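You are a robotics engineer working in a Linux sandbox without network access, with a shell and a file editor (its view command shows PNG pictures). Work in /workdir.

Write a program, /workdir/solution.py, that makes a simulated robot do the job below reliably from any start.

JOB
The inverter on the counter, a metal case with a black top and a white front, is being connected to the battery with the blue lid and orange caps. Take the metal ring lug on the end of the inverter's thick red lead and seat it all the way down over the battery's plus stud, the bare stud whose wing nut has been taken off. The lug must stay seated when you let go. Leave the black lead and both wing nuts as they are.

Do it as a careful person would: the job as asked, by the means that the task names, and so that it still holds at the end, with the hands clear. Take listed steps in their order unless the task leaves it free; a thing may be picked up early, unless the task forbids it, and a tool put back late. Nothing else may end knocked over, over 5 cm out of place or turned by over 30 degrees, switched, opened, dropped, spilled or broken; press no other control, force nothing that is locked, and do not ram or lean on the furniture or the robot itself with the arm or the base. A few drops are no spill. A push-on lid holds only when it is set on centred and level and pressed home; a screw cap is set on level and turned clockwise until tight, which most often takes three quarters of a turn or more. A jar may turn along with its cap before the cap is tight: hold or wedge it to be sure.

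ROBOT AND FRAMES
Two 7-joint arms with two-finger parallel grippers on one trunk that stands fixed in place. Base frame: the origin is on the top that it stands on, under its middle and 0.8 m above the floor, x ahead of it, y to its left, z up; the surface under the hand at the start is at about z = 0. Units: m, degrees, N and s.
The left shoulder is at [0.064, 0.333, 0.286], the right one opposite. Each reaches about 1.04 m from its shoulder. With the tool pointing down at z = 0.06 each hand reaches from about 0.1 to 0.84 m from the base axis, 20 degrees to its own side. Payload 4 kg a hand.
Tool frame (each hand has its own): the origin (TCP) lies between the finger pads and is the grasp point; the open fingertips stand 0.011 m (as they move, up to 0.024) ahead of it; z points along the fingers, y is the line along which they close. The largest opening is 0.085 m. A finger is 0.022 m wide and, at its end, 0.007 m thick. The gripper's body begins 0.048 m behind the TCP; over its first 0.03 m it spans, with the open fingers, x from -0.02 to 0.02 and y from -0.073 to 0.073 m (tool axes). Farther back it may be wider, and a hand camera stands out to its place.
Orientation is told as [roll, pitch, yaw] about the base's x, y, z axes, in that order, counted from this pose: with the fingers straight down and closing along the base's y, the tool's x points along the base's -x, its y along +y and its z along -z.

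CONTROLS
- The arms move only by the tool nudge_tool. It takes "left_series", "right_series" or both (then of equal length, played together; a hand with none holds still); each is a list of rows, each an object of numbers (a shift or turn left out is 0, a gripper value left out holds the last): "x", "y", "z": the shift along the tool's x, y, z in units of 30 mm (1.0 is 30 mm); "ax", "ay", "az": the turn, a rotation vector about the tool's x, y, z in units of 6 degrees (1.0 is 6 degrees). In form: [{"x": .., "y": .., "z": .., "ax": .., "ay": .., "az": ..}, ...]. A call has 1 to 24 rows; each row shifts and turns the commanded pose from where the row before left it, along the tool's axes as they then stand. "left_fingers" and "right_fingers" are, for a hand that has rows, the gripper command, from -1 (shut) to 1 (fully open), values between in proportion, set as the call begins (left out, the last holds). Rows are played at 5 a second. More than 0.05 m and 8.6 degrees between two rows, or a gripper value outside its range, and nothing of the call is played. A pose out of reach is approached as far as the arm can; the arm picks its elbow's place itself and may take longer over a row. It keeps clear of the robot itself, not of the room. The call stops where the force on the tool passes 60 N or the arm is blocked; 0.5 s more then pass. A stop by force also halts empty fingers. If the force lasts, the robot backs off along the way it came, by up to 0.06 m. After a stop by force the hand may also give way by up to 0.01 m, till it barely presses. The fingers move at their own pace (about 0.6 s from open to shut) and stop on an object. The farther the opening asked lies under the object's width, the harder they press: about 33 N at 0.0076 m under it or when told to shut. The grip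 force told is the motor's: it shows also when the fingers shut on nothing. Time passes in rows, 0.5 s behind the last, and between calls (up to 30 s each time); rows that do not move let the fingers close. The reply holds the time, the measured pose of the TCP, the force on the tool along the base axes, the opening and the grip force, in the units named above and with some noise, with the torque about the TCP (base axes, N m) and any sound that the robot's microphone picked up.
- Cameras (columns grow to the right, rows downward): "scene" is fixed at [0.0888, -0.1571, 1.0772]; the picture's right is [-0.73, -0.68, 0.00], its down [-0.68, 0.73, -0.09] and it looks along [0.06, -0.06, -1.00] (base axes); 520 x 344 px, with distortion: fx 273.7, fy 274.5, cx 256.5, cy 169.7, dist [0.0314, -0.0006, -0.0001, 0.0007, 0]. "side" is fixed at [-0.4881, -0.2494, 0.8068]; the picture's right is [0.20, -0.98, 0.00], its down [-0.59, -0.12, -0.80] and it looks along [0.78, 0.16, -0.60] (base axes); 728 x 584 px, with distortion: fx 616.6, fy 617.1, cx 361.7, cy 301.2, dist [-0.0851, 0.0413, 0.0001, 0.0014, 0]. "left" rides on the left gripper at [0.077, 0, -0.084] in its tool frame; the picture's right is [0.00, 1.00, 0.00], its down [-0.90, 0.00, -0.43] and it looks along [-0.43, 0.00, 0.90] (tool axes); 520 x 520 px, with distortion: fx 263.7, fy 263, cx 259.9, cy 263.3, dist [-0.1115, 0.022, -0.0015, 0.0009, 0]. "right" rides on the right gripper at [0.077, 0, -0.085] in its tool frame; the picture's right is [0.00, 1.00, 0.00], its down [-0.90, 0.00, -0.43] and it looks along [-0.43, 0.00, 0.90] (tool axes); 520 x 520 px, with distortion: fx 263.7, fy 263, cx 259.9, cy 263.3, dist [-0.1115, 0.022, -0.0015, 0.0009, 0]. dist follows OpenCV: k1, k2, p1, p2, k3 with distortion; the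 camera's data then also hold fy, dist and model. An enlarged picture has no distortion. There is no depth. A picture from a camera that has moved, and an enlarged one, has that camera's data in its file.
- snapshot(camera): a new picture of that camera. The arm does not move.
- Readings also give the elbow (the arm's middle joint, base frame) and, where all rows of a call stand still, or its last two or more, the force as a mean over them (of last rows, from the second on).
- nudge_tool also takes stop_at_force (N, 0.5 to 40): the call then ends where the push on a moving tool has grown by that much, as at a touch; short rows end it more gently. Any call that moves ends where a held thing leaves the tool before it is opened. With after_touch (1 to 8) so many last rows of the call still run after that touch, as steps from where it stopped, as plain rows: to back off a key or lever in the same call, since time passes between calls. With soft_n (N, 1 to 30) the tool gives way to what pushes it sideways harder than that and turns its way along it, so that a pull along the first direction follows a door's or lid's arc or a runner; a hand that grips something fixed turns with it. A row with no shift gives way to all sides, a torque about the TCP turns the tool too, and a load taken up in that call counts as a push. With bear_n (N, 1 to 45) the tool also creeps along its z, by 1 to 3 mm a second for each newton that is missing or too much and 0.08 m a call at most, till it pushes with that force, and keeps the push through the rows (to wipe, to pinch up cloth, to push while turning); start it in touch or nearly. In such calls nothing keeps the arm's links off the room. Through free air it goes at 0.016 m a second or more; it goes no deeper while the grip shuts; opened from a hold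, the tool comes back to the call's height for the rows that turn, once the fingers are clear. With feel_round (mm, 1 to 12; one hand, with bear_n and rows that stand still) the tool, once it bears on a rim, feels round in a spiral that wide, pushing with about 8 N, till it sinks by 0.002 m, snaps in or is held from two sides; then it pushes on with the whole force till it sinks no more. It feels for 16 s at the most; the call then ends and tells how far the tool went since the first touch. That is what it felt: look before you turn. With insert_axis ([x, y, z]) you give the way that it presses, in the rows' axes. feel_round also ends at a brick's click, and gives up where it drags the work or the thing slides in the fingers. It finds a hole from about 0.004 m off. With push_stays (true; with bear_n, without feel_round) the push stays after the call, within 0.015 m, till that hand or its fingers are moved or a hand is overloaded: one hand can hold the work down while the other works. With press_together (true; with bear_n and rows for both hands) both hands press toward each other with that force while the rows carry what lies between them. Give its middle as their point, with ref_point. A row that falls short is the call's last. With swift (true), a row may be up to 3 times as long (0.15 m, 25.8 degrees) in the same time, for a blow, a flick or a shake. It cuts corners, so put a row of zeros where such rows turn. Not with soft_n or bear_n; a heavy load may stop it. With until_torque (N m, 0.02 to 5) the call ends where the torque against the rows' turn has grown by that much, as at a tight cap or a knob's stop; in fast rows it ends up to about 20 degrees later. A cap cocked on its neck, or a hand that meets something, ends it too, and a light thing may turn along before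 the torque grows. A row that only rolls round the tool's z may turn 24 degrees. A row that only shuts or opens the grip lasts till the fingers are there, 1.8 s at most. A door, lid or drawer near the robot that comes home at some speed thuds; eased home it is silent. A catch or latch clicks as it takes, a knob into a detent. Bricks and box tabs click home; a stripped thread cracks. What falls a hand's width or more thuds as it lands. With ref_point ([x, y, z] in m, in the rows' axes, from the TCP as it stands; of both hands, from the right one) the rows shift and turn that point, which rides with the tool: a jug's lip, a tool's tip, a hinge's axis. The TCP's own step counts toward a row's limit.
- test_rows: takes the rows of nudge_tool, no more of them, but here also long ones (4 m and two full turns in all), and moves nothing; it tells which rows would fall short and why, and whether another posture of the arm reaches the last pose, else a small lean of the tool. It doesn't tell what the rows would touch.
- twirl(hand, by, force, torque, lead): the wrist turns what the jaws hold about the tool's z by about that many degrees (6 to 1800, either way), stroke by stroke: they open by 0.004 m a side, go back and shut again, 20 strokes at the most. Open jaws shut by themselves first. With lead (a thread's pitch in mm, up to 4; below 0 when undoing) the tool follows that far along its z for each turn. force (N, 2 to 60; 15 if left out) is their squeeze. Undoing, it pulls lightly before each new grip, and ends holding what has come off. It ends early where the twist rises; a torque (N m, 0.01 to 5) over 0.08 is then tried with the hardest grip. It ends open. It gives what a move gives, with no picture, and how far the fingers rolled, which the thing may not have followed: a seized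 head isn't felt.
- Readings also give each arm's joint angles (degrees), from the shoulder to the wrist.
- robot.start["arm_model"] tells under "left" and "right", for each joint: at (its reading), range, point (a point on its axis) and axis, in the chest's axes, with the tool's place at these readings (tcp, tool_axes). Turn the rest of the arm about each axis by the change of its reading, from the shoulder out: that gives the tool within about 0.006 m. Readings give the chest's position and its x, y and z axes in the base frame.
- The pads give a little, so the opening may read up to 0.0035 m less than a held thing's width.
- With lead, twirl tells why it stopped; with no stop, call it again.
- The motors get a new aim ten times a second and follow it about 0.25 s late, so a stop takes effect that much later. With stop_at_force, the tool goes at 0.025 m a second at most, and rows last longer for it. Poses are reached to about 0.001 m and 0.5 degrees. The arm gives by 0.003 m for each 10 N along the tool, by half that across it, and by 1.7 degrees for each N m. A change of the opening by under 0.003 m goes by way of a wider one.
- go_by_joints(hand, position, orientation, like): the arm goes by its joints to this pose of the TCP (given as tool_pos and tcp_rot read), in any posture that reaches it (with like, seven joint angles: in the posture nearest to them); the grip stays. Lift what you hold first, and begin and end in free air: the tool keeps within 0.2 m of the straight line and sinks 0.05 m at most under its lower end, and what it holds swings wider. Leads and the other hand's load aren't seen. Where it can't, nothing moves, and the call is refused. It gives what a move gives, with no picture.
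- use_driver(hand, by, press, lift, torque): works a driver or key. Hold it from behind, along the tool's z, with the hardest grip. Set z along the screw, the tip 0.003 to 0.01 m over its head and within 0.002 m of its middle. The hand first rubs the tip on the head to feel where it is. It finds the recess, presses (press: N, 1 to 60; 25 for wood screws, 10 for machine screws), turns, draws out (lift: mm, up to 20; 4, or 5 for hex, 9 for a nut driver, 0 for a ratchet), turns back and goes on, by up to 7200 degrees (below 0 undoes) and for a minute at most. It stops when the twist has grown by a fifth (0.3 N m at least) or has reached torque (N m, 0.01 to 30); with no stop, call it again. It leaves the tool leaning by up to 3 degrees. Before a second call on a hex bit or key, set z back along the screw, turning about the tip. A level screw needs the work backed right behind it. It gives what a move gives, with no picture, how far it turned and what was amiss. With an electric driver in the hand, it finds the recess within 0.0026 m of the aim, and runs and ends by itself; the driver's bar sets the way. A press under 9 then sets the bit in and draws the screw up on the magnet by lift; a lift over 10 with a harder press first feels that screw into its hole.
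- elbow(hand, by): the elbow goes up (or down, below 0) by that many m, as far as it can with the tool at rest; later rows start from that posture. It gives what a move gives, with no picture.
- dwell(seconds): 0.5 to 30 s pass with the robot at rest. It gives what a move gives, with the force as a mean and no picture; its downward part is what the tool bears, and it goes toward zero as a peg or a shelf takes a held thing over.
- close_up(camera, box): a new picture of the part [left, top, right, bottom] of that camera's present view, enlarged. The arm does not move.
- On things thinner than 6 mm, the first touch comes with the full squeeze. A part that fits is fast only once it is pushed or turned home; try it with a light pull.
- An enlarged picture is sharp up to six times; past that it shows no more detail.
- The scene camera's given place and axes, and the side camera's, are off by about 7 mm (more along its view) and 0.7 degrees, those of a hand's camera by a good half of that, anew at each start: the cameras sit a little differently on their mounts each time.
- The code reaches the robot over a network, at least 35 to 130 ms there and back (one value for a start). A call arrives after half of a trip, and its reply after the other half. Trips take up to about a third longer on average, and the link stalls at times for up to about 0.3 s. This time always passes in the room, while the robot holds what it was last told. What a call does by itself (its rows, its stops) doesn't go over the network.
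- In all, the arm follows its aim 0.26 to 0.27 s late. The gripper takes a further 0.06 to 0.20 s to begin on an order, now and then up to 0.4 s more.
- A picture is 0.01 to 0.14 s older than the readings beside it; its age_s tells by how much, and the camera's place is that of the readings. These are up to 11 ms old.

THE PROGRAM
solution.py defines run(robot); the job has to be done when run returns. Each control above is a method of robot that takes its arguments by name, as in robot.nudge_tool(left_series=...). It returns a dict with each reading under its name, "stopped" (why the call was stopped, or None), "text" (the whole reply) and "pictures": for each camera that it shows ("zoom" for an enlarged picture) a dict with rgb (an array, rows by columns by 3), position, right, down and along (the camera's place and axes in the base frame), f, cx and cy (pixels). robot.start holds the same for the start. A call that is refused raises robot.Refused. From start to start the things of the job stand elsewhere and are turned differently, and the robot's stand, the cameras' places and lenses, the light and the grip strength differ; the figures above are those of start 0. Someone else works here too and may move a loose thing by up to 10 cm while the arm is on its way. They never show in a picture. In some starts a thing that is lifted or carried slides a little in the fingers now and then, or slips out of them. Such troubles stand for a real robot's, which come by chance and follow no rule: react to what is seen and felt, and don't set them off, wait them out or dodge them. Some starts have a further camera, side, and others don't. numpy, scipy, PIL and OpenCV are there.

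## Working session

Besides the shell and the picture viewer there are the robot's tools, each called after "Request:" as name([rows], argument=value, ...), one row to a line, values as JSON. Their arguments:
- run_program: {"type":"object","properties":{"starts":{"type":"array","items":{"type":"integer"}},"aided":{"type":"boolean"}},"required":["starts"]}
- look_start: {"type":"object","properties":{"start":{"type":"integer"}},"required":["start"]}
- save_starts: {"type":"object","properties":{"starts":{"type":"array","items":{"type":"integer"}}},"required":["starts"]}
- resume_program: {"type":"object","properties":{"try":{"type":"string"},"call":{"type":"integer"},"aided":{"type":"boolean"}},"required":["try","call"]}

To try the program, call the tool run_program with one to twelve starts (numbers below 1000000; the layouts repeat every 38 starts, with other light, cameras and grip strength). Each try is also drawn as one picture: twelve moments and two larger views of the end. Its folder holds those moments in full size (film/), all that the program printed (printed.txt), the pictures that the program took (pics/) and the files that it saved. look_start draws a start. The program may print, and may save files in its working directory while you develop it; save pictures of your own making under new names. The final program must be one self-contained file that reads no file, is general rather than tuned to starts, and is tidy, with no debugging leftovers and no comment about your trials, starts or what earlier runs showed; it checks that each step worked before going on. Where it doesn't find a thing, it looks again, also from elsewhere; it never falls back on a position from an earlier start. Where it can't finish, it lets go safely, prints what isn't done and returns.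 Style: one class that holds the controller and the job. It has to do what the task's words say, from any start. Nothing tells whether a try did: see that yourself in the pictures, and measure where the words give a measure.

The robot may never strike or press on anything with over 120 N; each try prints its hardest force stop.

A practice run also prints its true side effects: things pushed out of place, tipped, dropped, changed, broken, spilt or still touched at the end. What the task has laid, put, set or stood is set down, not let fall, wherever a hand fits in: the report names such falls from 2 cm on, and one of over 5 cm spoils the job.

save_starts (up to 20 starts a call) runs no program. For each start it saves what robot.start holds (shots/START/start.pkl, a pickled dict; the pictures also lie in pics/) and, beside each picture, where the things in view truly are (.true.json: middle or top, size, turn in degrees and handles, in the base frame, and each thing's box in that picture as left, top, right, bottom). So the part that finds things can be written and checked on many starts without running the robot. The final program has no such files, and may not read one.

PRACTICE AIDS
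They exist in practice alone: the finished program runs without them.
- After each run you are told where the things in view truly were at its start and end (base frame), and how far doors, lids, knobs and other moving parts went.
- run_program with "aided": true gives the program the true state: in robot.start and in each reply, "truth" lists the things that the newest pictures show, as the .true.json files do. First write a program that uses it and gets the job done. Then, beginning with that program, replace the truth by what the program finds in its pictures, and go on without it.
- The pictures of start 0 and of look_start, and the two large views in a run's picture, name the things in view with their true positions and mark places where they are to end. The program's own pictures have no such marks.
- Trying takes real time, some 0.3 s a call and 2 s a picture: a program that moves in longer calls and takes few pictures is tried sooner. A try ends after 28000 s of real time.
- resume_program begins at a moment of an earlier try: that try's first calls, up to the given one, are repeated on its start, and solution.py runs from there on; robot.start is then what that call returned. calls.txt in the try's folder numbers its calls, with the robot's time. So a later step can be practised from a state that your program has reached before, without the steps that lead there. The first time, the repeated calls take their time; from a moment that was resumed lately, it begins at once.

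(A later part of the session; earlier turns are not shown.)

```bash
cd /workdir; sed -n 1,420p dev/main.py
```

```text
"""Seats the ring lug of the inverter's red lead on the battery's plus stud.

A pose is [x, y, z, heading, pitch, roll] in metres and degrees. A hand's heading is the way its
camera stands out and a lug's is the way its ring points; a lug's place is the middle of the ring's
upper face. The battery and the inverter each have a place and a heading only.
"""
import itertools
import re
from types import SimpleNamespace

import cv2
import numpy as np
from scipy.optimize import differential_evolution, least_squares
from scipy.spatial.transform import Rotation

# The robot.
SHOULDER = {"left": np.array([0.06, 0.33, 0.286]), "right": np.array([0.06, -0.33, 0.286])}
OTHER = {"left": "right", "right": "left"}
FINGERS_DOWN = np.diag([1.0, -1.0, -1.0])
UP = np.array([0, 0, 1.0, 0, 0, 0])
FINGERTIP = 0.0235
WRIST = 0.31
HAND_BALLS = np.array(  # x, y, z and radius in the tool frame
    [(x * a, y * b, z, r) for a in (-1, 1) for b in (-1, 1) for x, y, z, r in (
        (0.007, 0.015, 0.019, 0.005), (0.005, 0.020, -0.005, 0.008), (0.009, 0.035, -0.030, 0.011),
        (0.009, 0.045, -0.050, 0.012), (0.009, 0.054, -0.070, 0.012), (0.009, 0.035, -0.090, 0.022))]
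    + [(0.085, 0, -0.098, 0.019), (0.060, 0, -0.110, 0.018), (-0.038, 0, -0.102, 0.025)]
    + [(0.058, y, -0.153, 0.021) for y in (-0.03, 0, 0.03)]
    + [(0, 0, -z, 0.04 if z < 0.2 else 0.048) for z in np.arange(0.11, 0.34, 0.03)])

# The things of the job, each in its own frame.
LID_TOP, CAP_TOP, POST_TOP, STUD_TOP, INVERTER_TOP = 0.203, 0.223, 0.2165, 0.234, 0.149
CAPS = [(u, v) for u in (-0.015, 0.04, 0.095) for v in (-0.042, 0.042)]
PLUS, MINUS = (-0.098, -0.05), (-0.098, 0.05)
BATTERY = SimpleNamespace(half=(0.136, 0.086), middle=0, push_height=0.203, lift=0)
INVERTER = SimpleNamespace(half=(0.136, 0.157), middle=0.029, push_height=0.126, lift=0.4)
TIP_RADIUS = 0.0035
LEAD_EXIT, LEAD_BEND = (0.165, -0.12, 0.04), (0.165, -0.22)
LEAD_LENGTH = 0.435
RING_RADIUS, HOLE_RADIUS, RING_THICKNESS = 0.0095, 0.00475, 0.003
SLEEVE = np.array([-0.0325, 0, 0.0022])
SLEEVE_RADIUS = 0.0052

# Heights of the TCP.
CARRY, TRAVEL, SURVEY = 0.28, 0.31, 0.42
# The slack wanted in the lead, and how far the battery or the inverter may be eased to get it.
SLACK, MAX_SHIFT, MAX_TURN = 0.025, 0.044, 15
# Forces in N, and the twist about the stud in N m.
PRESS, MAX_SIDE_LOAD, MAX_PULL, MAX_PUSH, MAX_TWIST = 25, 18, 26, 53, 0.8
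# How far a cramped lug is drawn over the counter at a time.
DRAG = 0.04
ATTEMPTS = 8


class Setback(Exception):
    """A step did not work; the job is taken up again from what is then seen."""


class LugJob:
    def __init__(self, robot):
        self.robot = robot
        self.state = robot.start
        self.heading, self.mount, self.mount_error = {}, {}, {}
        for hand in SHOULDER:
            place = np.array(self.state[hand + "_tool_pos"])
            twist = self.state[hand + "_joint angles"][6] * self.state["arm_model"][hand]["axis"][6][2]
            self.heading[hand] = self.azimuth(hand, place) + twist
            axes, camera = self.tool_axes(self.pose(hand)), self.state["pictures"][hand]
            self.mount[hand] = axes.T @ (camera["position"] - place), axes.T @ self.camera_axes(camera)
        self.battery = self.inverter = self.stud = self.threaded = None
        self.eased = {"battery": np.zeros(3), "inverter": np.zeros(3)}
        self.trail, self.sounds, self.tried = [], [], []
        self.wound = 0

    # ---------------------------------------------------------------- geometry

    @staticmethod
    def wrap(angle):
        return (angle + 180) % 360 - 180

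    @staticmethod
    def ramp(value, zero, one):
        return np.clip((value - zero) / (one - zero), 0, 1)

    @staticmethod
    def direction(angle):
        return np.array([np.cos(np.radians(angle)), np.sin(np.radians(angle)), 0])

    @staticmethod
    def bearing(vector):
        return np.degrees(np.arctan2(vector[..., 1], vector[..., 0]))

    @staticmethod
    def axes(pose):
        return Rotation.from_euler("ZYX", np.asarray(pose)[..., 3:], degrees=True).as_matrix()

    def tool_axes(self, pose):
        return self.axes(pose) @ FINGERS_DOWN

    def as_pose(self, place, axes, near):
        """The pose with these axes, its heading taken within half a turn of `near`."""
        heading, pitch, roll = Rotation.from_matrix(axes).as_euler("ZYX", degrees=True)
        return np.array([*place, near + self.wrap(heading - near), pitch, roll])

    def point_on(self, thing, u, v, z=0.0):
        return np.array([thing[0], thing[1], z]) + u * self.direction(thing[2]) + v * self.direction(thing[2] + 90)

    def sleeve(self, lug, share=1.0):
        """The middle of the lug's sleeve, or the point this share of the way there from the ring."""
        return lug[:3] + share * self.axes(lug) @ SLEEVE

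    def azimuth(self, hand, place):
        return self.bearing(place[..., :3] - SHOULDER[hand])

    def wrist(self, pose):
        return pose[..., :3] + WRIST * self.axes(pose)[..., 2]

    @staticmethod
    def ceiling(hand, place):
        """How high an upright hand gets over a place."""
        return SHOULDER[hand][2] - WRIST + np.sqrt(max(0.722 ** 2 - np.sum((place - SHOULDER[hand])[:2] ** 2), 0))

    def upright(self, hand, place, z, twist):
        """Fingers down over a place, the wrist turned by `twist` from the middle of its range."""
        return np.array([place[0], place[1], z, self.azimuth(hand, place) + twist, 0, 0])

    # ---------------------------------------------------------------- moving

    def call(self, control, **arguments):
        """Uses a control, and listens for the ring snapping home or popping off."""
        reply = getattr(self.robot, control)(**arguments)
        self.sounds += re.findall(r"\b(snap|pop)\b", reply["text"])
        return reply

    @property
    def snapped(self):
        return self.sounds[-1:] == ["snap"]

    def pose(self, hand):
        turned = Rotation.from_euler("xyz", self.state[hand + "_tcp_rot"], degrees=True).as_matrix()
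        pose = self.as_pose(self.state[hand + "_tool_pos"], turned @ np.diag([-1, -1, 1]), self.heading[hand])
        self.heading[hand] = pose[3]
        return pose

    def rows(self, poses):
        """The rows that lead from each pose to the next."""
        back = self.tool_axes(poses).transpose(0, 2, 1)
        shifts = np.einsum("nij,nj->ni", back[:-1], np.diff(poses[:, :3], axis=0)) / 0.03
        turns = Rotation.from_matrix(back[:-1] @ self.tool_axes(poses[1:])).as_rotvec(degrees=True) / 6
        return [dict(zip(("x", "y", "z", "ax", "ay", "az"), row)) for row in np.hstack([shifts, turns]).tolist()]

    def play(self, hand, rows, **options):
        """Plays rows and tells whether they were stopped."""
        for first in range(0, len(rows), 22):
            self.state = self.call("nudge_tool", **{hand + "_series": rows[first:first + 22]}, **options)
            self.pose(hand)
            if self.state["stopped"]:
                return True
        return False

    def slide(self, hand, goal, step, rest=0, **options):
        """One pass towards the goal, with so many rows of rest behind it; tells whether it was stopped."""
        start = self.pose(hand)
        change = abs(goal - start)
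        count = int(max(np.linalg.norm(change[:3]) / step, change[3:].sum() / 7.5)) + 1
        return self.play(hand, self.rows(np.linspace(start, goal, count + 1)) + [{}] * rest, **options)

    def move(self, hand, goal, step=0.035, within=0.003, **options):
        """A straight move through free air, repeated from the measured pose till it is there."""
        for _ in range(6):
            if self.slide(hand, goal, step, 1, **options):
                raise Setback(f"the {hand} hand was stopped: {self.state['stopped']}")
            error = self.pose(hand) - goal
            if np.linalg.norm(error[:3]) < within and abs(error[3:]).max() < 1.5:
                return
        if np.linalg.norm(error[:3]) > 0.01 or abs(error[3:]).max() > 5:
            raise Setback(f"the {hand} hand does not reach its pose")

    def edge_to(self, hand, goal):
        """A slow move that goes on through the lead's tugs unless they last; tells whether it got to its end."""
        for _ in range(8):
            if not self.slide(hand, goal, 0.005, 1, stop_at_force=10):
                return True
            self.note("tug", [self.pose(hand), self.state[hand + "_ft_force"]], 0)
            if np.linalg.norm(self.state[hand + "_ft_force"]) > MAX_PULL:
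                break
        return False

    def tow(self, hand, goal, within=0.003):
        """A move with the lug in the hand."""
        arrived = self.edge_to(hand, goal)
        if not self.holding(hand):
            raise Setback("the lug slipped out of the fingers")
        if not arrived:
            raise Setback("the lead holds the lug back")
        self.move(hand, goal, 0.005, within)

    def shifted(self, hand, shift):
        return self.pose(hand) + np.r_[shift, 0, 0, 0]

    def feel(self, hand, goal, force, step=0.002):
        """Goes slowly towards the goal and tells whether it met something."""
        return self.slide(hand, goal, step, stop_at_force=force)

    def sink(self, hand, goal, force, step=0.002):
        """Sinks to the goal in short steps that each steer back over it; tells whether it met something."""
        free = self.state[hand + "_ft_force"][2]
        for _ in range(int((self.pose(hand)[2] - goal[2]) / step) + 3):
            height = self.pose(hand)[2]
            if height < goal[2] + 0.0007:
                break
            if self.feel(hand, np.r_[goal[:2], max(goal[2], height - step), goal[3:]], force, 0.001) \
                    or self.state[hand + "_ft_force"][2] > free + force + 2:
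                return True
        return False

    def grip(self, hand, gap):
        self.play(hand, [{}] * 4, **{hand + "_fingers": gap / 0.0425 - 1})

    def holding(self, hand):
        return 0.006 < self.state[hand + "_finger_gap"] < 0.015 and self.state[hand + "_finger_force"] > 5

    def free_hands(self):
        return [hand for hand in SHOULDER if not self.holding(hand)]

    def way_to(self, hand, goal):
        """Poses up out of the work, across and down, bent towards the shoulder where the arm would stretch out."""
        def raised(pose):
            return [np.r_[pose[:2], TRAVEL - 0.02, pose[3:]]] if pose[2] < TRAVEL - 0.031 else []

        out, back = [self.pose(hand), *raised(self.pose(hand))], [*raised(goal), goal]
        middle = (out[-1] + back[0]) / 2
        arm = self.wrist(middle) - SHOULDER[hand]
        excess = np.linalg.norm(arm) - 0.68
        if excess > 0.04:
            out.append(middle - np.r_[excess * self.direction(self.bearing(arm)), 0, 0, 0])
        return out[1:] + back

    def travel(self, hand, goal):
        for pose in self.way_to(hand, goal):
            self.move(hand, pose)

    def make_room(self, hand, places):
        """Parks the other hand in front of its shoulder, swung aside as far as these places need."""
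        idle = OTHER[hand]
        side = np.sign(SHOULDER[idle][1])

        def room(spot):
            return min(np.linalg.norm(spot[:2] - place[:2]) for place in places)

        pose = self.pose(idle)
        if not self.holding(idle) and (room(pose) < 0.3 or pose[2] < 0.4 or not 0.3 < pose[1] * side < 0.66):
            spots = [SHOULDER[idle] + 0.3 * self.direction(side * angle) for angle in range(0, 106, 15)]
            spot = max(spots, key=lambda spot: min(room(spot), 0.3))
            self.travel(idle, self.upright(idle, spot, SURVEY + 0.02, 0))

    def nearest_hand(self, place):
        return min(self.free_hands(), key=lambda hand: abs(np.linalg.norm((place - SHOULDER[hand])[:2]) - 0.3))

    def over(self, hand, place, z):
        """The upright pose nearest to a place that the hand can take at this height."""
        offset = (place - SHOULDER[hand]) * [1, 1, 0]
        reach = np.linalg.norm(offset)
        offset *= np.clip(reach, 0.17, np.sqrt(0.715 ** 2 - (z + 0.024) ** 2)) / reach
        while np.linalg.norm(SHOULDER[hand] + offset - SHOULDER[OTHER[hand]]) < 0.22:
            offset = self.axes([0, 0, 0, np.sign(SHOULDER[hand][1]), 0, 0]) @ offset
        twist = 0 if reach > 0.25 else 90 * np.sign(self.pose(hand)[3] - self.azimuth(hand, self.pose(hand)))
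        return self.upright(hand, SHOULDER[hand] + offset, z, twist)

    def hover(self, place, z, hand=None):
        """Brings a hand, the best placed one unless told, upright over a place."""
        hand = hand or self.nearest_hand(place)
        self.make_room(hand, [place])
        self.travel(hand, self.over(hand, place, z))
        return hand

    # ---------------------------------------------------------------- pictures

    @staticmethod
    def camera_axes(picture):
        return np.array([picture["right"], picture["down"], picture["along"]], float).T

    def view(self, picture, hand=None):
        """A picture with its camera, corrected for what is known of the mount's error."""
        error = self.mount_error.get(hand, np.zeros(6))
        axes = self.camera_axes(picture)
        u, _, vt = np.linalg.svd(axes)
        return SimpleNamespace(
            rgb=np.float32(picture["rgb"]), on_hand=hand is not None, place=picture["position"] + axes @ error[:3],
            axes=u @ vt @ Rotation.from_rotvec(error[3:], degrees=True).as_matrix(),
            focal=np.array([picture["f"], picture.get("fy", picture["f"])]),
            centre=np.array([picture["cx"], picture["cy"]]), dist=picture.get("dist", np.zeros(5)))

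    @staticmethod
    def project(view, points):
        local = (points - view.place) @ view.axes
        x, y = np.moveaxis(np.clip(local[..., :2] / np.maximum(local[..., 2:], 1e-6), -1.6, 1.6), -1, 0)
        k1, k2, p1, p2, k3 = view.dist
        r2 = x * x + y * y
        radial = 1 + r2 * (k1 + r2 * (k2 + r2 * k3))
        bent = [x * radial + 2 * p1 * x * y + p2 * (r2 + 2 * x * x),
                y * radial + 2 * p2 * x * y + p1 * (r2 + 2 * y * y)]
        return np.stack(bent, -1) * view.focal + view.centre

    def sample(self, view, image, points):
        """What an image of this view holds at a two-dimensional array of points."""
        return cv2.remap(image, np.float32(self.project(view, points)), None, cv2.INTER_LINEAR,
                         borderMode=cv2.BORDER_REPLICATE)

    def in_sight(self, view, points):
        pixels, local = self.project(view, points), (points - view.place) @ view.axes
        inside = ((pixels >= 0) & (pixels <= np.array(view.rgb.shape[1::-1]) - 1)).all(-1)
        return inside & (local[..., 1] < 0.14 * local[..., 2]) if view.on_hand else inside

    def look(self, hand, target=None, radius=None):
        """A picture from a hand: the whole view, or enlarged to this radius round a target."""
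        if target is None:
            return self.view(self.call("snapshot", camera=hand)["pictures"][hand], hand)
        pose, (offset, turn) = self.pose(hand), self.mount[hand]
        camera = self.view(self.robot.start["pictures"][hand])
        camera.place, camera.axes = pose[:3] + self.tool_axes(pose) @ offset, self.tool_axes(pose) @ turn
        size = np.array(camera.rgb.shape[1::-1])
        half = np.clip(camera.focal[0] * radius / ((target - camera.place) @ camera.axes[:, 2]), 40, size.min() / 2)
        middle = np.clip(self.project(camera, target), half, size - half)
        box = np.r_[middle - half, middle + half].astype(int).tolist()
        return self.view(self.call("close_up", camera=hand, box=box)["pictures"]["zoom"], hand)

    @staticmethod
    def grid(half, cell):
        return np.meshgrid(*(np.arange(-round(h / cell), round(h / cell) + 1) * cell for h in np.broadcast_to(half, 2)))

    def colours(self, rgb, level):
        r, g, b = np.moveaxis(rgb + 4, -1, 0)
        red, warm, hue = (r - g) / (r + g), (r - b) / (r + b), (g - b) / np.maximum(r - b, 1)
        neutral, bright = self.ramp(abs(red), 0.14, 0.06) * self.ramp(abs(warm), 0.25, 0.15), (r + g + b) / 3 / level
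        return dict(blue=self.ramp(-warm, 0.06, 0.18) * self.ramp(b / g, 1.08, 1.2),
                    orange=self.ramp(warm, 0.14, 0.28) * self.ramp(hue, 0.18, 0.3) * self.ramp(hue, 0.8, 0.65),
                    brass=self.ramp(warm, 0.15, 0.3) * self.ramp(hue, 0.4, 0.55),
                    dark=neutral * self.ramp(bright, 1.6, 1.2), white=neutral * self.ramp(bright, 1.4, 1.9))

    def match(self, views, pattern, size, centre, half, cell, headings):
        """The best place and heading, and its score, of a pattern of colours in a level plane."""
        x, y = self.grid(np.add(half, size), cell)
        plane = np.stack([x, y, 0 * x], -1) + centre
        seen = [self.in_sight(view, plane) for view in views]
        colours = [self.colours(self.sample(view, view.rgb, plane), np.median(view.rgb.mean(2))) for view in views]
        maps = {name: np.float32(sum(c[name] * s for c, s in zip(colours, seen)) / np.maximum(sum(seen), 1))
                for name in colours[0]}
        x, y = self.grid(size, cell)
        found = []
        for heading in headings:
            cos, sin, _ = self.direction(heading)
            scores = sum(cv2.matchTemplate(maps[name], np.float32(weights), cv2.TM_CCORR)
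                         for name, weights in pattern(cos * x + sin * y, cos * y - sin * x).items())
            _, score, _, (column, row) = cv2.minMaxLoc(scores)
            found.append((np.r_[plane[row + len(x) // 2, column + len(x) // 2, :2], heading], score))
        return max(found, key=lambda f: f[1])

    @staticmethod
    def battery_pattern(u, v):
        caps = np.min([np.hypot(u - a, v - b) for a, b in CAPS], 0) < 0.0165
        lid = (abs(u) < 0.13) & (abs(v) < 0.085) & ~caps
        rim = (abs(u) < 0.15) & (abs(v) < 0.105) & ~lid & ~caps
        caps, lid, rim = (part / part.sum() for part in (caps, lid, rim))
        return dict(blue=0.5 * lid - 0.25 * rim, orange=0.5 * (caps - lid))

    @staticmethod
    def inverter_pattern(u, v):
        case = (abs(u) < 0.136) & (abs(v) < 0.157)
        rim = (abs(u) < 0.166) & (abs(v) < 0.187) & ~case
        top, front, rim = (part / part.sum() for part in (case & (u > -0.107), case & (u <= -0.107), rim))
        return dict(dark=0.7 * (top - rim) - 0.2 * front, white=0.3 * (front - top) - 0.2 * rim)

    @staticmethod
    def fit(score, start, spread, rounds=70):
        """The pose within `spread` of `start` that scores best, and its score."""
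        bounds = np.stack([np.subtract(start, spread), np.add(start, spread)], 1)
        best = differential_evolution(lambda poses: -score(poses.T), bounds, x0=start, popsize=25, maxiter=rounds,
                                      tol=0, seed=0, polish=False, vectorized=True, updating="deferred")
        return best.x, -best.fun

    def placed(self, poses, points):
        return poses[:, None, :3] + np.einsum("nij,pj->npi", self.axes(poses), points)

    def lug_likeness(self, view, poses):
        """How well each pose shows a red sleeve that ends in a bare neck and ring, from 0 to 1."""
        if not hasattr(view, "features"):
            r, g, _ = np.moveaxis(view.rgb + 6, -1, 0)
            view.features = np.float32(np.dstack([(r - g) / np.median(r), (r - g) / (r + g), np.log(g)]))
        along, turn = np.linspace(-0.044, -0.021, 6), np.radians(np.linspace(-135, 135, 10))
        circle = np.stack([np.cos(turn), np.sin(turn), 0 * turn], 1)
        parts = [[(u, v, SLEEVE[2]) for u in along for v in (-0.003, 0.003)],
                 [(u, 0.0085, SLEEVE[2]) for u in along], [(u, -0.0085, SLEEVE[2]) for u in along],
                 [(u, v, 0) for u in (-0.008, -0.0115, -0.015) for v in (-0.0025, 0.0025)],
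                 0.0071 * circle, 0.0025 * circle[::2], 0.0125 * circle]
        values = self.sample(view, view.features, self.placed(poses, np.vstack(parts)))
        sleeve, left, right, neck, ring, hole, outside = (
            part.mean(1).T for part in np.split(values, np.cumsum([len(p) for p in parts[:-1]]), axis=1))
        scale = np.maximum(sleeve[0], 0.3)
        ridge, end = (sleeve[0] - np.maximum(left[0], right[0])) / scale, (sleeve[0] - neck[0]) / scale
        bare, shine = np.minimum(hole[1], outside[1]) - ring[1], ring[2] - np.maximum(hole[2], outside[2])

        def soft(value, scale):
            return np.tanh(np.maximum(value, 0) / scale)

        return soft(ridge, 0.4) * soft(end - 0.2, 0.5) * soft(sleeve[0] - 0.25, 0.5) * (
            0.25 + 0.35 * soft(bare, 0.1) + 0.4 * soft(shine, 0.4))

    @staticmethod
    def circle(count):
        turn = (np.arange(count) + 0.5) * 2 * np.pi / count
        return np.stack([np.cos(turn), np.sin(turn), 0 * turn], 1)

    def edge_step(self, view, poses, edge, normal, probes):
        """The step in colour across each point of an edge, from 0 to 1."""
        steps = []
        for probe in probes:
            inner, outer = (self.sample(view, view.rgb, self.placed(poses, edge + side * probe * normal))
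                            for side in (-1, 1))
            steps.append(np.linalg.norm(inner - outer, axis=2))
```

```bash
cd /workdir; sed -n 420,860p dev/main.py
```

```text
            steps.append(np.linalg.norm(inner - outer, axis=2))
        return np.mean([step / (step + 25) for step in steps], 0)

    def mottle(self, view, poses, points):
        """How unevenly a face is coloured, from 0 to 1."""
        face = self.sample(view, view.rgb, self.placed(poses, points))
        spread = np.linalg.norm(face - face.mean(1, keepdims=True), axis=2)
        return (spread / (spread + 60)).mean(1)

    def ring_outline(self, view, poses, probes, width=1.0):
        """How well the picture's edges follow the ring's, from 0 to 1, over this width of it."""
        circle = self.circle(36)
        outer = circle[(circle[:, 0] > -0.75) & (2 * RING_RADIUS * abs(circle[:, 1]) < width)]
        edge, normal = np.vstack([HOLE_RADIUS * circle, RING_RADIUS * outer]), np.vstack([-circle, outer])
        upper, lower = (self.edge_step(view, poses, edge - [0, 0, z], normal, probes) for z in (0, RING_THICKNESS))
        sight = np.einsum("nij,ni->nj", self.axes(poses), view.place - poses[:, :3])
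        wall = self.ramp(RING_THICKNESS * (sight @ normal.T) / abs(sight[:, 2:]), min(probes), 2 * min(probes))
        return (upper + 0.5 * (lower - 0.3) * wall).mean(1) - 0.5 * self.mottle(view, poses, edge - 0.001 * normal)

    def stud_outline(self, view, places):
        """How well each place shows the stud's round tip on its brass shank, from 0 to 1."""
        poses, circle = np.c_[places, np.tile([STUD_TOP, 0, 0, 0], (len(places), 1))], self.circle(30)
        tip = self.edge_step(view, poses, TIP_RADIUS * circle, circle, (0.00015, 0.0004, 0.0008)).mean(1)
        shank = self.placed(poses, np.vstack([0.003 * circle[::3] - [0, 0, z] for z in (0.005, 0.012)]))
        brass = self.colours(self.sample(view, view.rgb, shank), 1)["brass"].mean(1)
        return (tip - 0.7 * self.mottle(view, poses, 0.75 * TIP_RADIUS * circle)) * self.ramp(brass, -0.1, 0.25)

    # ---------------------------------------------------------------- finding the things

    def locate(self, name, pattern, size, z, known=None):
        """Finds a large thing in the wide views, then measures it from straight above."""
        views = None if known is not None else [
            self.view(self.call("snapshot", camera="scene")["pictures"]["scene"]), *map(self.look, SHOULDER)]
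        for spot in ([0.35, -0.15, 0], [0.35, 0.15, 0], [0.3, -0.45, 0], [0.3, 0.3, 0], [0.5, 0, 0]):
            if views:
                known, _ = self.match(views, pattern, size, [0.55, 0, z], (0.45, 0.8), 0.008, range(0, 360, 6))
            hand = self.hover(np.r_[known[:2], z], SURVEY)
            above = [self.look(hand)]
            known, _ = self.match(above, pattern, size, [*known[:2], z], 0.12, 0.005, range(0, 360, 4))
            known, score = self.match(above, pattern, size, [*known[:2], z], 0.012, 0.0015,
                                      known[2] + np.arange(-5, 5, 0.5))
            self.note(name, known, score)
            if score > 0.45:
                return known
            views = (views or []) + [self.look(self.hover(np.array(spot), SURVEY))]
        raise Setback(f"the {name} was not found")

    def find_battery(self):
        self.battery = self.locate("battery", self.battery_pattern, 0.19, CAP_TOP - 0.008, self.battery)
        self.stud = self.point_on(self.battery, *PLUS, STUD_TOP)

    def find_inverter(self):
        self.inverter = self.locate("inverter", self.inverter_pattern, 0.26, INVERTER_TOP, self.inverter)

    def spot_stud(self, view, near, half, needed=False):
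        """The middle of the stud's tip, or None if no stud shows there."""
        places = np.stack(self.grid(half, 0.0006), -1).reshape(-1, 2) + near[:2]
        place = places[self.stud_outline(view, places).argmax()]
        place, score = self.fit(lambda places: self.stud_outline(view, places), place, 0.001, 20)
        self.note("stud", place, score)
        if score < 0.35 and needed:
            raise Setback("the plus stud is not where it was")
        return np.r_[place, STUD_TOP] if score > 0.35 else None

    def calibrate(self, hand):
        """Looks at the stud from all round, which tells its place and how the camera sits."""
        self.make_room(hand, [self.stud])
        self.grip(hand, 0.06)
        if hand in self.mount_error:
            self.hover(self.stud, TRAVEL - 0.02, hand)
            self.stud = self.spot_stud(self.look(hand, self.stud, 0.03), self.stud, 0.018, True)
            return
        sightings = []
        for twist, z, back in ((-110, 0.29, 0.02), (-110, 0.38, 0), (0, 0.29, 0.06), (0, 0.29, 0),
                               (110, 0.38, 0), (110, 0.29, 0.02)):
            pose = self.upright(hand, self.stud, min(z, self.ceiling(hand, self.stud)), twist)
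            pose[:3] -= back * self.direction(pose[3])
            if self.strain(hand, pose[None])[0] < 1:
                self.travel(hand, pose)
                view = self.look(hand, self.stud, 0.03)
                tip = self.spot_stud(view, self.stud, 0.018)
                if tip is not None:
                    sightings.append((view.place, view.axes, (tip - view.place) @ view.axes))
        if len(sightings) < 4:
            raise Setback("the plus stud was not seen from enough sides")

        def misfit(unknown):
            turn, misses = Rotation.from_rotvec(unknown[3:6], degrees=True), []
            for place, axes, ray in sightings:
                origin, way = place + axes @ unknown[:3], axes @ turn.apply(ray)
                misses += list((origin + way * (STUD_TOP - origin[2]) / way[2])[:2] - unknown[6:])
            return np.r_[np.array(misses) / 0.00015, unknown[:3] / 0.003, unknown[3:6] / 0.3]

        best = least_squares(misfit, np.r_[np.zeros(6), self.stud[:2]], x_scale=[0.003] * 3 + [0.3] * 3 + [0.003] * 2)
        self.note("mount", best.x, best.fun)
        if abs(best.fun[:-6]).max() > 6:
            raise Setback("the views of the plus stud disagree")
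        self.mount_error[hand], self.stud = best.x[:6], np.r_[best.x[6:], STUD_TOP]

    def lug_candidates(self, view, z):
        """Poses at this height that look like the lug, the likeliest first."""
        x, y = self.grid(0.25, 0.002)
        plane = np.stack([x, y, 0 * x], -1) + [*view.place[:2], z + SLEEVE[2]]
        red = self.sample(view, view.rgb[..., 0] - view.rgb[..., 1], plane)
        ridge = cv2.morphologyEx(red, cv2.MORPH_TOPHAT, cv2.getStructuringElement(cv2.MORPH_ELLIPSE, (11, 11)))
        ridge *= self.in_sight(view, plane) & (self.lead_needed(plane) < LEAD_LENGTH + 0.06)
        sleeves = plane.reshape(-1, 3)[np.argsort(-ridge, axis=None)[:1500]]
        poses = [np.c_[sleeves - self.axes([0, 0, 0, heading, 0, 0]) @ SLEEVE,
                       np.tile([heading, 0, 0], (len(sleeves), 1))] for heading in range(0, 360, 10)]
        scores = np.concatenate([self.lug_likeness(view, batch) for batch in poses])
        poses, found = np.vstack(poses), []
        while scores.max() > 0.15 and len(found) < 3:
            found.append((poses[scores.argmax()], scores.max()))
            scores[np.linalg.norm(poses[:, :3] - found[-1][0][:3], axis=1) < 0.025] = 0
        return found

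    def fit_lug(self, views, start, spread, probes=(0.0007,), tilt_cost=0.02):
        def score(poses):
            return np.mean([self.lug_likeness(view, poses) + self.ring_outline(view, poses, probes)
                            for view in views], 0) / 2 - tilt_cost * ((poses[:, 4:] / 15) ** 2).sum(1)

        return self.fit(score, start, spread)

    def fit_threaded(self, views):
        """The best fit of a lug with its ring round the stud, out of the likeliest headings."""
        poses = np.array([(*self.stud[:2], POST_TOP + z, heading, pitch, 0) for z, heading, pitch in itertools.product(
            (0.003, 0.008, 0.013), range(0, 360, 3), (-24, -12, 0, 12))])
        scores, fits = np.mean([self.lug_likeness(view, poses) for view in views], 0), []
        for _ in range(3):
            heading = poses[scores.argmax(), 3]
            scores[abs(self.wrap(poses[:, 3] - heading)) < 20] = -1
            fits.append(self.fit_lug(views, np.r_[self.stud[:2], POST_TOP + 0.009, heading, 0, 0],
                                     [0.002, 0.002, 0.008, 12, 35, 35]))
            if fits[-1][1] > 0.45:
                break
        lug, _ = max(fits, key=lambda fit: fit[1])
        return self.fit_lug(views, lug, [0.002, 0.002, 0.005, 8, 25, 25], (0.0003, 0.0007), 0.003)

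    def find_lug(self):
        """Searches the counter beside the inverter, then farther off and on top of the things."""
        side = np.sign((self.battery[:2] - self.inverter[:2]) @ self.direction(self.inverter[2] + 90)[:2])
        spots = [self.point_on(self.inverter, u, side * v) for u, v in (
            (-0.16, 0.24), (0.02, 0.25), (-0.18, 0.12), (-0.14, 0.36), (0.16, 0.28))]
        spots += [self.point_on(self.battery, 0, 0), self.point_on(self.inverter, 0, side * 0.08)]
        tried, best = [], (0, None, None)
        for spot in spots:
            hand = self.hover(spot, TRAVEL + 0.03)
            self.grip(hand, 0.085)
            wide = self.look(hand)
            found = [(pose, score) for z in (0.003, INVERTER_TOP + 0.003, LID_TOP + 0.008)
                     for pose, score in self.lug_candidates(wide, z)
                     if any(abs(self.floor(part) - z) < 0.03 for part in (pose[:3], self.sleeve(pose)))]
            self.note("candidates", found, 0)
            for pose, _ in sorted(found, key=lambda f: -f[1])[:2]:
                if best[0] < 0.42 and all(np.linalg.norm(pose[:3] - other[:3]) > 0.02 for other in tried):
                    lug, score = self.inspect(pose)
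                    self.note("lug", lug, score)
                    best = max(best, (score, lug, wide), key=lambda sighting: sighting[0])
                    tried.append(pose)
            if best[0] >= 0.42:
                break
        score, lug, wide = best
        if score < 0.33:
            raise Setback("the red lug was not found")
        self.wound = self.winding(wide, lug)
        self.note("wound", self.wound, 0)
        return lug

    def winding(self, view, lug):
        """How far the lead has curled from the straight way to the lug, found by following it back."""
        red, bends = view.rgb[..., 0] - view.rgb[..., 1], np.arange(-60, 61, 10)
        ends, scores = np.r_[self.sleeve(lug, 1.4), lug[3], 0, 0][None], np.zeros(1)
        for _ in range(12):
            ends = (ends[:, None] + np.outer(bends, [0, 0, 0, 1, 0, 0])).reshape(-1, 6)
            ends[:, :3] -= 0.01 * self.axes(ends)[..., 0]
            left, middle, right = self.sample(view, red, self.placed(ends, np.outer([1, 0, -1], [0, 0.009, 0]))).T
            scores = (scores[:, None] - (bends / 80) ** 2).ravel() + np.tanh((middle - np.maximum(left, right)) / 25)
            best = np.argsort(-scores)[:300]
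            ends, scores = ends[best], scores[best]
        behind, straight = (self.bearing(self.lead_way(pose[:3])) for pose in (ends[0], lug))
        return lug[3] - ends[0, 3] + self.wrap(ends[0, 3] - behind) + self.wrap(behind - straight)

    def inspect(self, guess, hand=None):
        """Measures a likely lug in two enlarged pictures taken side by side."""
        middle = self.sleeve(guess, 0.5)
        hand, pairs, views = hand or self.nearest_hand(middle), [], []
        for aside in np.vstack([np.zeros(3)] + [radius * self.circle(8) for radius in (0.04, 0.08, 0.12)]):
            above = self.over(hand, middle + aside, max(TRAVEL, guess[2] + 0.14))
            pairs.append(above + np.outer([-0.035, 0.035], [*self.direction(above[3] + 90), 0, 0, 0]))
        pair = max(pairs, key=lambda pair: min(self.sight(hand, pose, guess[:3]) for pose in pair))
        self.make_room(hand, pair)
        for pose in pair:
            self.travel(hand, pose)
            views.append(self.look(hand, middle, 0.07))
        lug, _ = self.fit(lambda poses: np.mean([self.lug_likeness(view, poses) for view in views], 0),
                          guess + 0.008 * UP, [0.015, 0.015, 0.016, 25, 1, 1])
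        return self.fit_lug(views, lug, [0.003, 0.003, 0.008, 10, 25, 25])

    # ---------------------------------------------------------------- planning

    def obstacles(self):
        """Upright blocks with rounded corners: place and heading, half sizes, rounding and top."""
        def block(thing, u, v, *rest):
            return (np.r_[self.point_on(thing, u, v)[:2], thing[2]], *rest)

        return [block(self.inverter, -0.004, 0, (0.14, 0.157), 0, INVERTER_TOP + 0.003),
                block(self.inverter, 0.165, -0.08, (0.03, 0.04), 0, 0.115),
                block(self.battery, 0, 0, (0.136, 0.086), 0, LID_TOP),
                block(self.battery, 0.04, 0, (0.055, 0.042), 0.0165, CAP_TOP),
                block(self.battery, *MINUS, (0, 0), 0.02, 0.24),
                (np.zeros(3), (0, 0), 0.058, 0.045), (np.array([0.005, 0, 0]), (0.06, 0.026), 0, 0.11),
                (np.array([-0.015, 0, 0]), (0, 0), 0.02, 0.2)] + [
                    (shoulder * [1, 1, 0], (0, 0), 0.056, 0.36) for shoulder in SHOULDER.values()]

    def floor(self, place):
        """The height of what a thing at this place lies on."""
        return max([top for top, gap in self.gaps(place) if gap < 0.003], default=0)

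    def gaps(self, points):
        for thing, half, rounding, top in self.obstacles():
            local = (points - self.point_on(thing, 0, 0)) @ self.axes([0, 0, 0, thing[2], 0, 0])
            yield top, np.linalg.norm(np.maximum(abs(local[..., :2]) - half, 0), axis=-1) - rounding

    def clearance(self, poses, aloft=False):
        """How far the hand keeps from the room at each pose; unless it is aloft, its fingertips may rest on a top."""
        balls = self.placed(poses, HAND_BALLS[:, :3] @ FINGERS_DOWN)
        lift = np.where(HAND_BALLS[:, 2] > 0, -0.005 if aloft else 0.02, 0)
        gaps = [np.hypot(np.maximum(gap, 0), np.maximum(balls[..., 2] + lift - top, 0))
                for top, gap in self.gaps(balls)]
        return (np.min(gaps, 0) - HAND_BALLS[:, 3]).min(1)

    def sight(self, hand, pose, place):
        """How far the line from the hand's camera to a place keeps from the room, up to what is ample."""
        line = np.linspace(place, pose[:3] + self.tool_axes(pose) @ self.mount[hand][0], 30)[12:]
        return min(gap[line[:, 2] < top].min(initial=0.02) for top, gap in self.gaps(line))

    def strain(self, hand, poses):
        """How near each pose is to the ends of the arm's and the wrist's range; 1 is at an end."""
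        wrist = self.wrist(poses)
        stretch, twist = np.linalg.norm(wrist - SHOULDER[hand], axis=1), poses[:, 3] - self.azimuth(hand, wrist)
        return np.max([0 * twist, (0.3 - stretch) / 0.05, (stretch - 0.68) / 0.05, (abs(twist) - 130) / 68], 0)

    def lead_needed(self, places):
        return np.linalg.norm(places - self.point_on(self.inverter, *LEAD_EXIT), axis=-1)

    def lead_way(self, place):
        return (place - self.point_on(self.inverter, *LEAD_EXIT)) * [1, 1, 0]

    def relative(self, pose, lug):
        """The lug's pose as seen from a hand's."""
        return self.as_pose((lug[:3] - pose[:3]) @ self.axes(pose), self.axes(pose).T @ self.axes(lug), 0)

    def holding_pose(self, lug, hold, near):
        """The hand's pose that puts the held lug at the pose `lug`; `hold` is the lug in the hand."""
        axes = self.axes(lug) @ self.axes(hold).T
        return self.as_pose(lug[:3] - axes @ hold[:3], axes, near)

    def way_up(self, hand, grasp):
        """Poses from a grasp up to where the lead hangs slack, by a detour if it is tight there; or None."""
        asides = np.vstack([np.zeros(3)] + [radius * self.circle(8) for radius in (0.025, 0.05, 0.1)])
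        ways = np.array([(*aside[:2], rise, drop)
                         for aside in asides for rise in (0, 0.09, 0.2) for drop in (0, 0.05, 0.1)])
        free = grasp + 0.03 * UP
        vias = free + np.c_[ways[:, :3], 0 * ways[:, :3]]
        tops = vias.copy()
        tops[:, 2] = np.maximum(CARRY - ways[:, 3], vias[:, 2])
        for _ in range(12):
            taut = self.lead_needed(tops[:, :3] - [0, 0, 0.02]) > LEAD_LENGTH - 0.105
            tops[taut, :2] += 0.08 * (self.point_on(self.inverter, *LEAD_BEND)[:2] - tops[taut, :2])
            far = np.linalg.norm(self.wrist(tops) - SHOULDER[hand], axis=1) > 0.715
            tops[far, :2] += 0.025 * (SHOULDER[hand][:2] - tops[far, :2])
        low, high = np.vstack(np.linspace(free, vias, 5)[1:]), np.vstack(np.linspace(vias, tops, 8)[1:])
        gaps = np.r_[self.clearance(low), self.clearance(high, aloft=True)].reshape(-1, len(vias)).min(0)
        strains = self.strain(hand, np.r_[low, high]).reshape(-1, len(vias)).max(0)
        tautness = self.lead_needed(vias[:, :3]) - max(self.lead_needed(free[:3]) + 0.008, LEAD_LENGTH - 0.08)
        possible = (gaps > 0.004) & (strains < 0.95) & (tautness < 0.025)
        costs = self.tightness(gaps) + 20 * np.hypot(*ways[:, :2].T) + ways[:, 2:] @ [5, 30] \
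            + (tautness > 0) * (2 + 40 * tautness) + 100 * ~possible
        best = costs.argmin()
        return [grasp, free, vias[best], tops[best]] if possible[best] else None

    def way_over(self, top, shape, turn):
        """Poses on from there: out of a loop, over to where the lead is still slack, and to just short of the stud."""
        heading, way = shape.heading + turn, self.lead_way(self.stud)
        ring = self.stud + [0, 0, 0.012] - 0.05 * self.direction(heading)
        short = self.holding_pose(np.r_[ring, heading, 0, 0], shape.hold, top[3] + turn)
        slack = np.r_[short[:2] - way[:2] * max(0, 1 - 0.33 / np.linalg.norm(way)), CARRY, short[3:]]
        climb = (CARRY - top[2]) * (0.4 * self.direction(self.bearing(slack - top)) + UP[:3])
        return [top + [*climb, 0.6 * turn * (abs(turn) > 200), 0, 0], slack, short]

    @staticmethod
    def along(route):
        return np.vstack([np.linspace(a, b, 7) for a, b in zip(route, route[1:])])

    def tightness(self, gap):
        return 4 * self.ramp(gap, 0.022, 0.004) ** 2

    def holds(self, lug):
        """Poses of the hand on the lug's sleeve that clear the room: the best of each kind, the plainest first."""
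        flip, skew, pitch, roll, ahead = np.array(list(itertools.product(
            (0, 180), range(-60, 61, 5), range(-39, 40, 3), range(-15, 16, 3), (0, 0.009)))).T
        places = lug[:3] + (SLEEVE + np.outer(ahead, [1, 0, 0])) @ self.axes(lug).T
        grasps = np.c_[places, lug[3] + skew + flip, pitch, roll]
        axes = self.axes(grasps)
        slope, lean, level = axes[:, 2].T
        forward = np.clip(0.00025 * pitch, -0.006, 0.006)
        depth = FINGERTIP - (SLEEVE_RADIUS - 0.011 * abs(slope) - 0.012 * abs(lean) - forward * slope) / level
        grasps[:, :3] -= np.einsum("nij,nj->ni", axes, np.c_[forward, 0 * depth, -depth])
        costs = (skew / 25) ** 2 + (pitch / 17) ** 2 + (roll / 5) ** 2 + 200 * ahead \
            + flip / 180 * (2 + np.maximum(pitch, 0) / 6)
        gaps, kinds = self.clearance(grasps), {}
        for i in np.argsort(costs + self.tightness(gaps)):
            if gaps[i] > 0.004:
                kinds.setdefault((flip[i], round(skew[i] / 15), round(pitch[i] / 9)), i)
        shapes = []
        for i in sorted(kinds.values(), key=lambda i: costs[i]):
            held = np.r_[places[i], lug[3] + skew[i], 0, 0]
            held[:3] -= self.axes(held) @ (SLEEVE + [ahead[i], 0, 0])
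            shapes.append(SimpleNamespace(cost=costs[i], grasp=grasps[i], hold=self.relative(grasps[i], held),
                                          heading=held[3], skew=skew[i], ahead=ahead[i]))
        return shapes

    def first_side(self, heading):
        """Which way a threaded lug that does not hold is turned first: as its lead curls, else off the battery."""
        return np.sign(self.wound if 30 < abs(self.wound) < 180 else self.wrap(self.battery[2] + 45 - heading))

    def pusher(self):
        return min(SHOULDER, key=lambda hand: np.linalg.norm(SHOULDER[hand][:2] - self.inverter[:2]))

    def turns(self, hand, shape, top, wound):
        """The turns that bring a lifted lug to the stud with its lead running easily, with their costs and ways."""
        spare = max(LEAD_LENGTH - self.lead_needed(self.stud - [0, 0, 0.015]), 0)
        bends = [bend for bend in range(-60, 61, 15)
                 if abs(bend) < 16 + 800 * spare + max(np.sign(bend) * wound, 0) / 6]
        natural = np.clip(wound / 4, bends[0] / 2, bends[-1] / 4)
        for bend, loop in itertools.product(bends, (0, -360, 360)):
            turn = bend + loop - wound - shape.skew
            if abs(turn) < 330:
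                route = self.way_over(top, shape, turn)
                strain = self.strain(hand, self.along([top, *route])).max()
                if strain < 1:
                    leant, swivelled = self.strain(hand, route[-1] + np.array(
                        [[0, 0, 0, 0, 10, 0], [0, 0, 0, self.first_side(shape.heading + turn) * (80 - bend), 0, 0]]))
                    yield (((bend - natural) / 40) ** 2 + abs(loop) / 30 + max(strain, leant) ** 2
                           + 4 * self.ramp(swivelled, 0.9, 1.8) * (abs(wound) > 45)), turn, route

    @staticmethod
    def as_plan(shape, hand, route, cost, **more):
        """A way of holding the lug, with the hand that takes it and its route from the grasp on."""
        return SimpleNamespace(**{**vars(shape), "cost": shape.cost + cost, "grasp": route[0]},
                               hand=hand, route=route, **more)

    def grasps(self, lug, hands):
        """Ways to pick the lug up and bring it to the stud, the easiest first."""
        straight, run = self.bearing(self.lead_way(lug[:3])), self.bearing(self.lead_way(self.stud))
        wound = self.wound + self.wrap(lug[3] - straight - self.wound) + self.wrap(straight - run)
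        hands = [hand for hand in hands if self.ceiling(hand, self.stud) > 0.33]
        plans = []
        for shape, hand, way in itertools.product(self.holds(lug), hands, (0, -360)):
            if len(plans) > 15 and shape.cost > min(plan.cost for plan in plans):
                break
            start, centred = shape.grasp.copy(), self.azimuth(hand, self.wrist(shape.grasp))
            start[3] = centred + (start[3] - centred) % 360 + way
            lift = self.strain(hand, start[None])[0] < 1 and self.way_up(hand, start)
            options = list(self.turns(hand, shape, lift[-1], wound)) if lift else []
            if options:
                cost, turn, route = min(options, key=lambda option: option[0])
                gap = self.clearance(self.along(lift + route)).min()
                cost += self.tightness(gap) + 5 * (hand == self.pusher() and self.leeway("inverter") > 0)
                if min(gap, self.clearance(self.along([lift[-1], *route[:2]]), aloft=True).min()) > 0.004:
                    plans.append(self.as_plan(shape, hand, lift + route, cost, turn=turn, gap=gap))
        return sorted(plans, key=lambda plan: plan.cost)

    def cramped(self, lug):
        """Tells whether the lug has no grasp, or only a poor one that is close under a shoulder."""
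        cost = min([plan.cost for plan in self.grasps(lug, SHOULDER)], default=np.inf)
        nearest = min(np.hypot(*(self.sleeve(lug) - shoulder)[:2]) for shoulder in SHOULDER.values())
        return cost > (7 if nearest < 0.13 else 30)

    def easiest(self, hand, start, goals):
        """The goal that the hand reaches from the start with most room and least strain."""
        poses = np.vstack(np.linspace(start, goals, 7)[1:])
        gaps = self.clearance(poses)
        costs = self.tightness(gaps) + 20 * (gaps < 0.004) + 4 * self.strain(hand, poses) ** 2
        return goals[costs.reshape(-1, len(goals)).sum(0).argmin()]

    def drags(self, lug, hands):
        """Ways to take hold of a cramped lug and draw it over the counter to where there is more room."""
        shifts = DRAG * self.circle(48)
        room = np.min([gap - top / 5 for top, gap in self.gaps(self.sleeve(lug) + shifts)], 0)
        changes = np.array([(*shift, *turn) for shift in shifts[np.argsort(-room)[:7]]
                            for turn in itertools.product((0, -20, 20), (0, -8, 8), (0, -5, 5))])
        asides = np.array([(*aside, 0, 0, 0) for radius in (0.02, 0.05, 0.1) for aside in radius * self.circle(12)])
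        plans = []
        for shape, hand in itertools.product(self.holds(lug), hands):
            start, centred = shape.grasp.copy(), self.azimuth(hand, self.wrist(shape.grasp))
            start[3] = centred + self.wrap(start[3] - centred)
            if self.strain(hand, start[None])[0] < 0.7:
                end = self.easiest(hand, start, start + changes)
                top = self.easiest(hand, end + 0.03 * UP, np.r_[end[:2], CARRY, end[3:]] + asides)
                route = [start, start + 0.03 * UP, end + 0.03 * UP, top]
                gap = self.clearance(self.along([end, *route])).min()
                if gap > 0.004:
                    plans.append(self.as_plan(shape, hand, route, self.tightness(gap), change=end - start, turn=0, gap=gap))
        return sorted(plans, key=lambda plan: plan.cost)

    def can_follow(self, hand, poses):
        """Asks the robot whether the hand could pass through these poses."""
        poses, rows = [self.pose(hand), *poses], []
        for start, goal in zip(poses, poses[1:]):
            rows += self.rows(np.linspace(start, goal, int(abs(goal - start)[3] / 60) + 2))
        reply = self.call("test_rows", **{hand + "_series": rows})
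        if reply.get(hand + " hand would fall short"): self.note("test", reply["text"], 0)
        return not reply.get(hand + " hand would fall short")

    # ---------------------------------------------------------------- the job

    def plan_grasp(self, lug, planner):
        """Chooses a hand, measures the lug with that hand's camera and picks a grasp that the arm can follow."""
        for hand in dict.fromkeys(plan.hand for plan in planner(lug, SHOULDER)):
            self.calibrate(hand)
            lug, score = self.inspect(lug, hand)
            self.note("lug", lug, score)
            if score < 0.3:
                raise Setback("the lug is no longer where it was")
            self.make_room(hand, [lug, self.stud, (lug[:3] + self.stud) / 2])
            for plan in planner(lug, [hand])[:20]:
                if self.can_follow(hand, self.way_to(hand, plan.route[3]) + plan.route[2:0:-1] + plan.route):
                    self.note("plan", vars(plan), 0)
                    return plan, lug
                self.note("unfollowable", [plan.grasp, plan.route[3]], 0)
        raise Setback("there is no room to grasp the lug")

    def drag_out(self, lug):
        """Draws a cramped lug a little way over the counter and leaves it there."""
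        plan, lug = self.plan_grasp(lug, self.drags)
        self.pick_up(plan, lug)
        self.trail = []
        self.edge_to(plan.hand, plan.grasp + plan.change + 0.002 * UP)
        self.note("dragged", [self.pose(plan.hand), self.state[plan.hand + "_finger_gap"], self.state[plan.hand + "_ft_force"]], 0)
        self.grip(plan.hand, 0.03)
```

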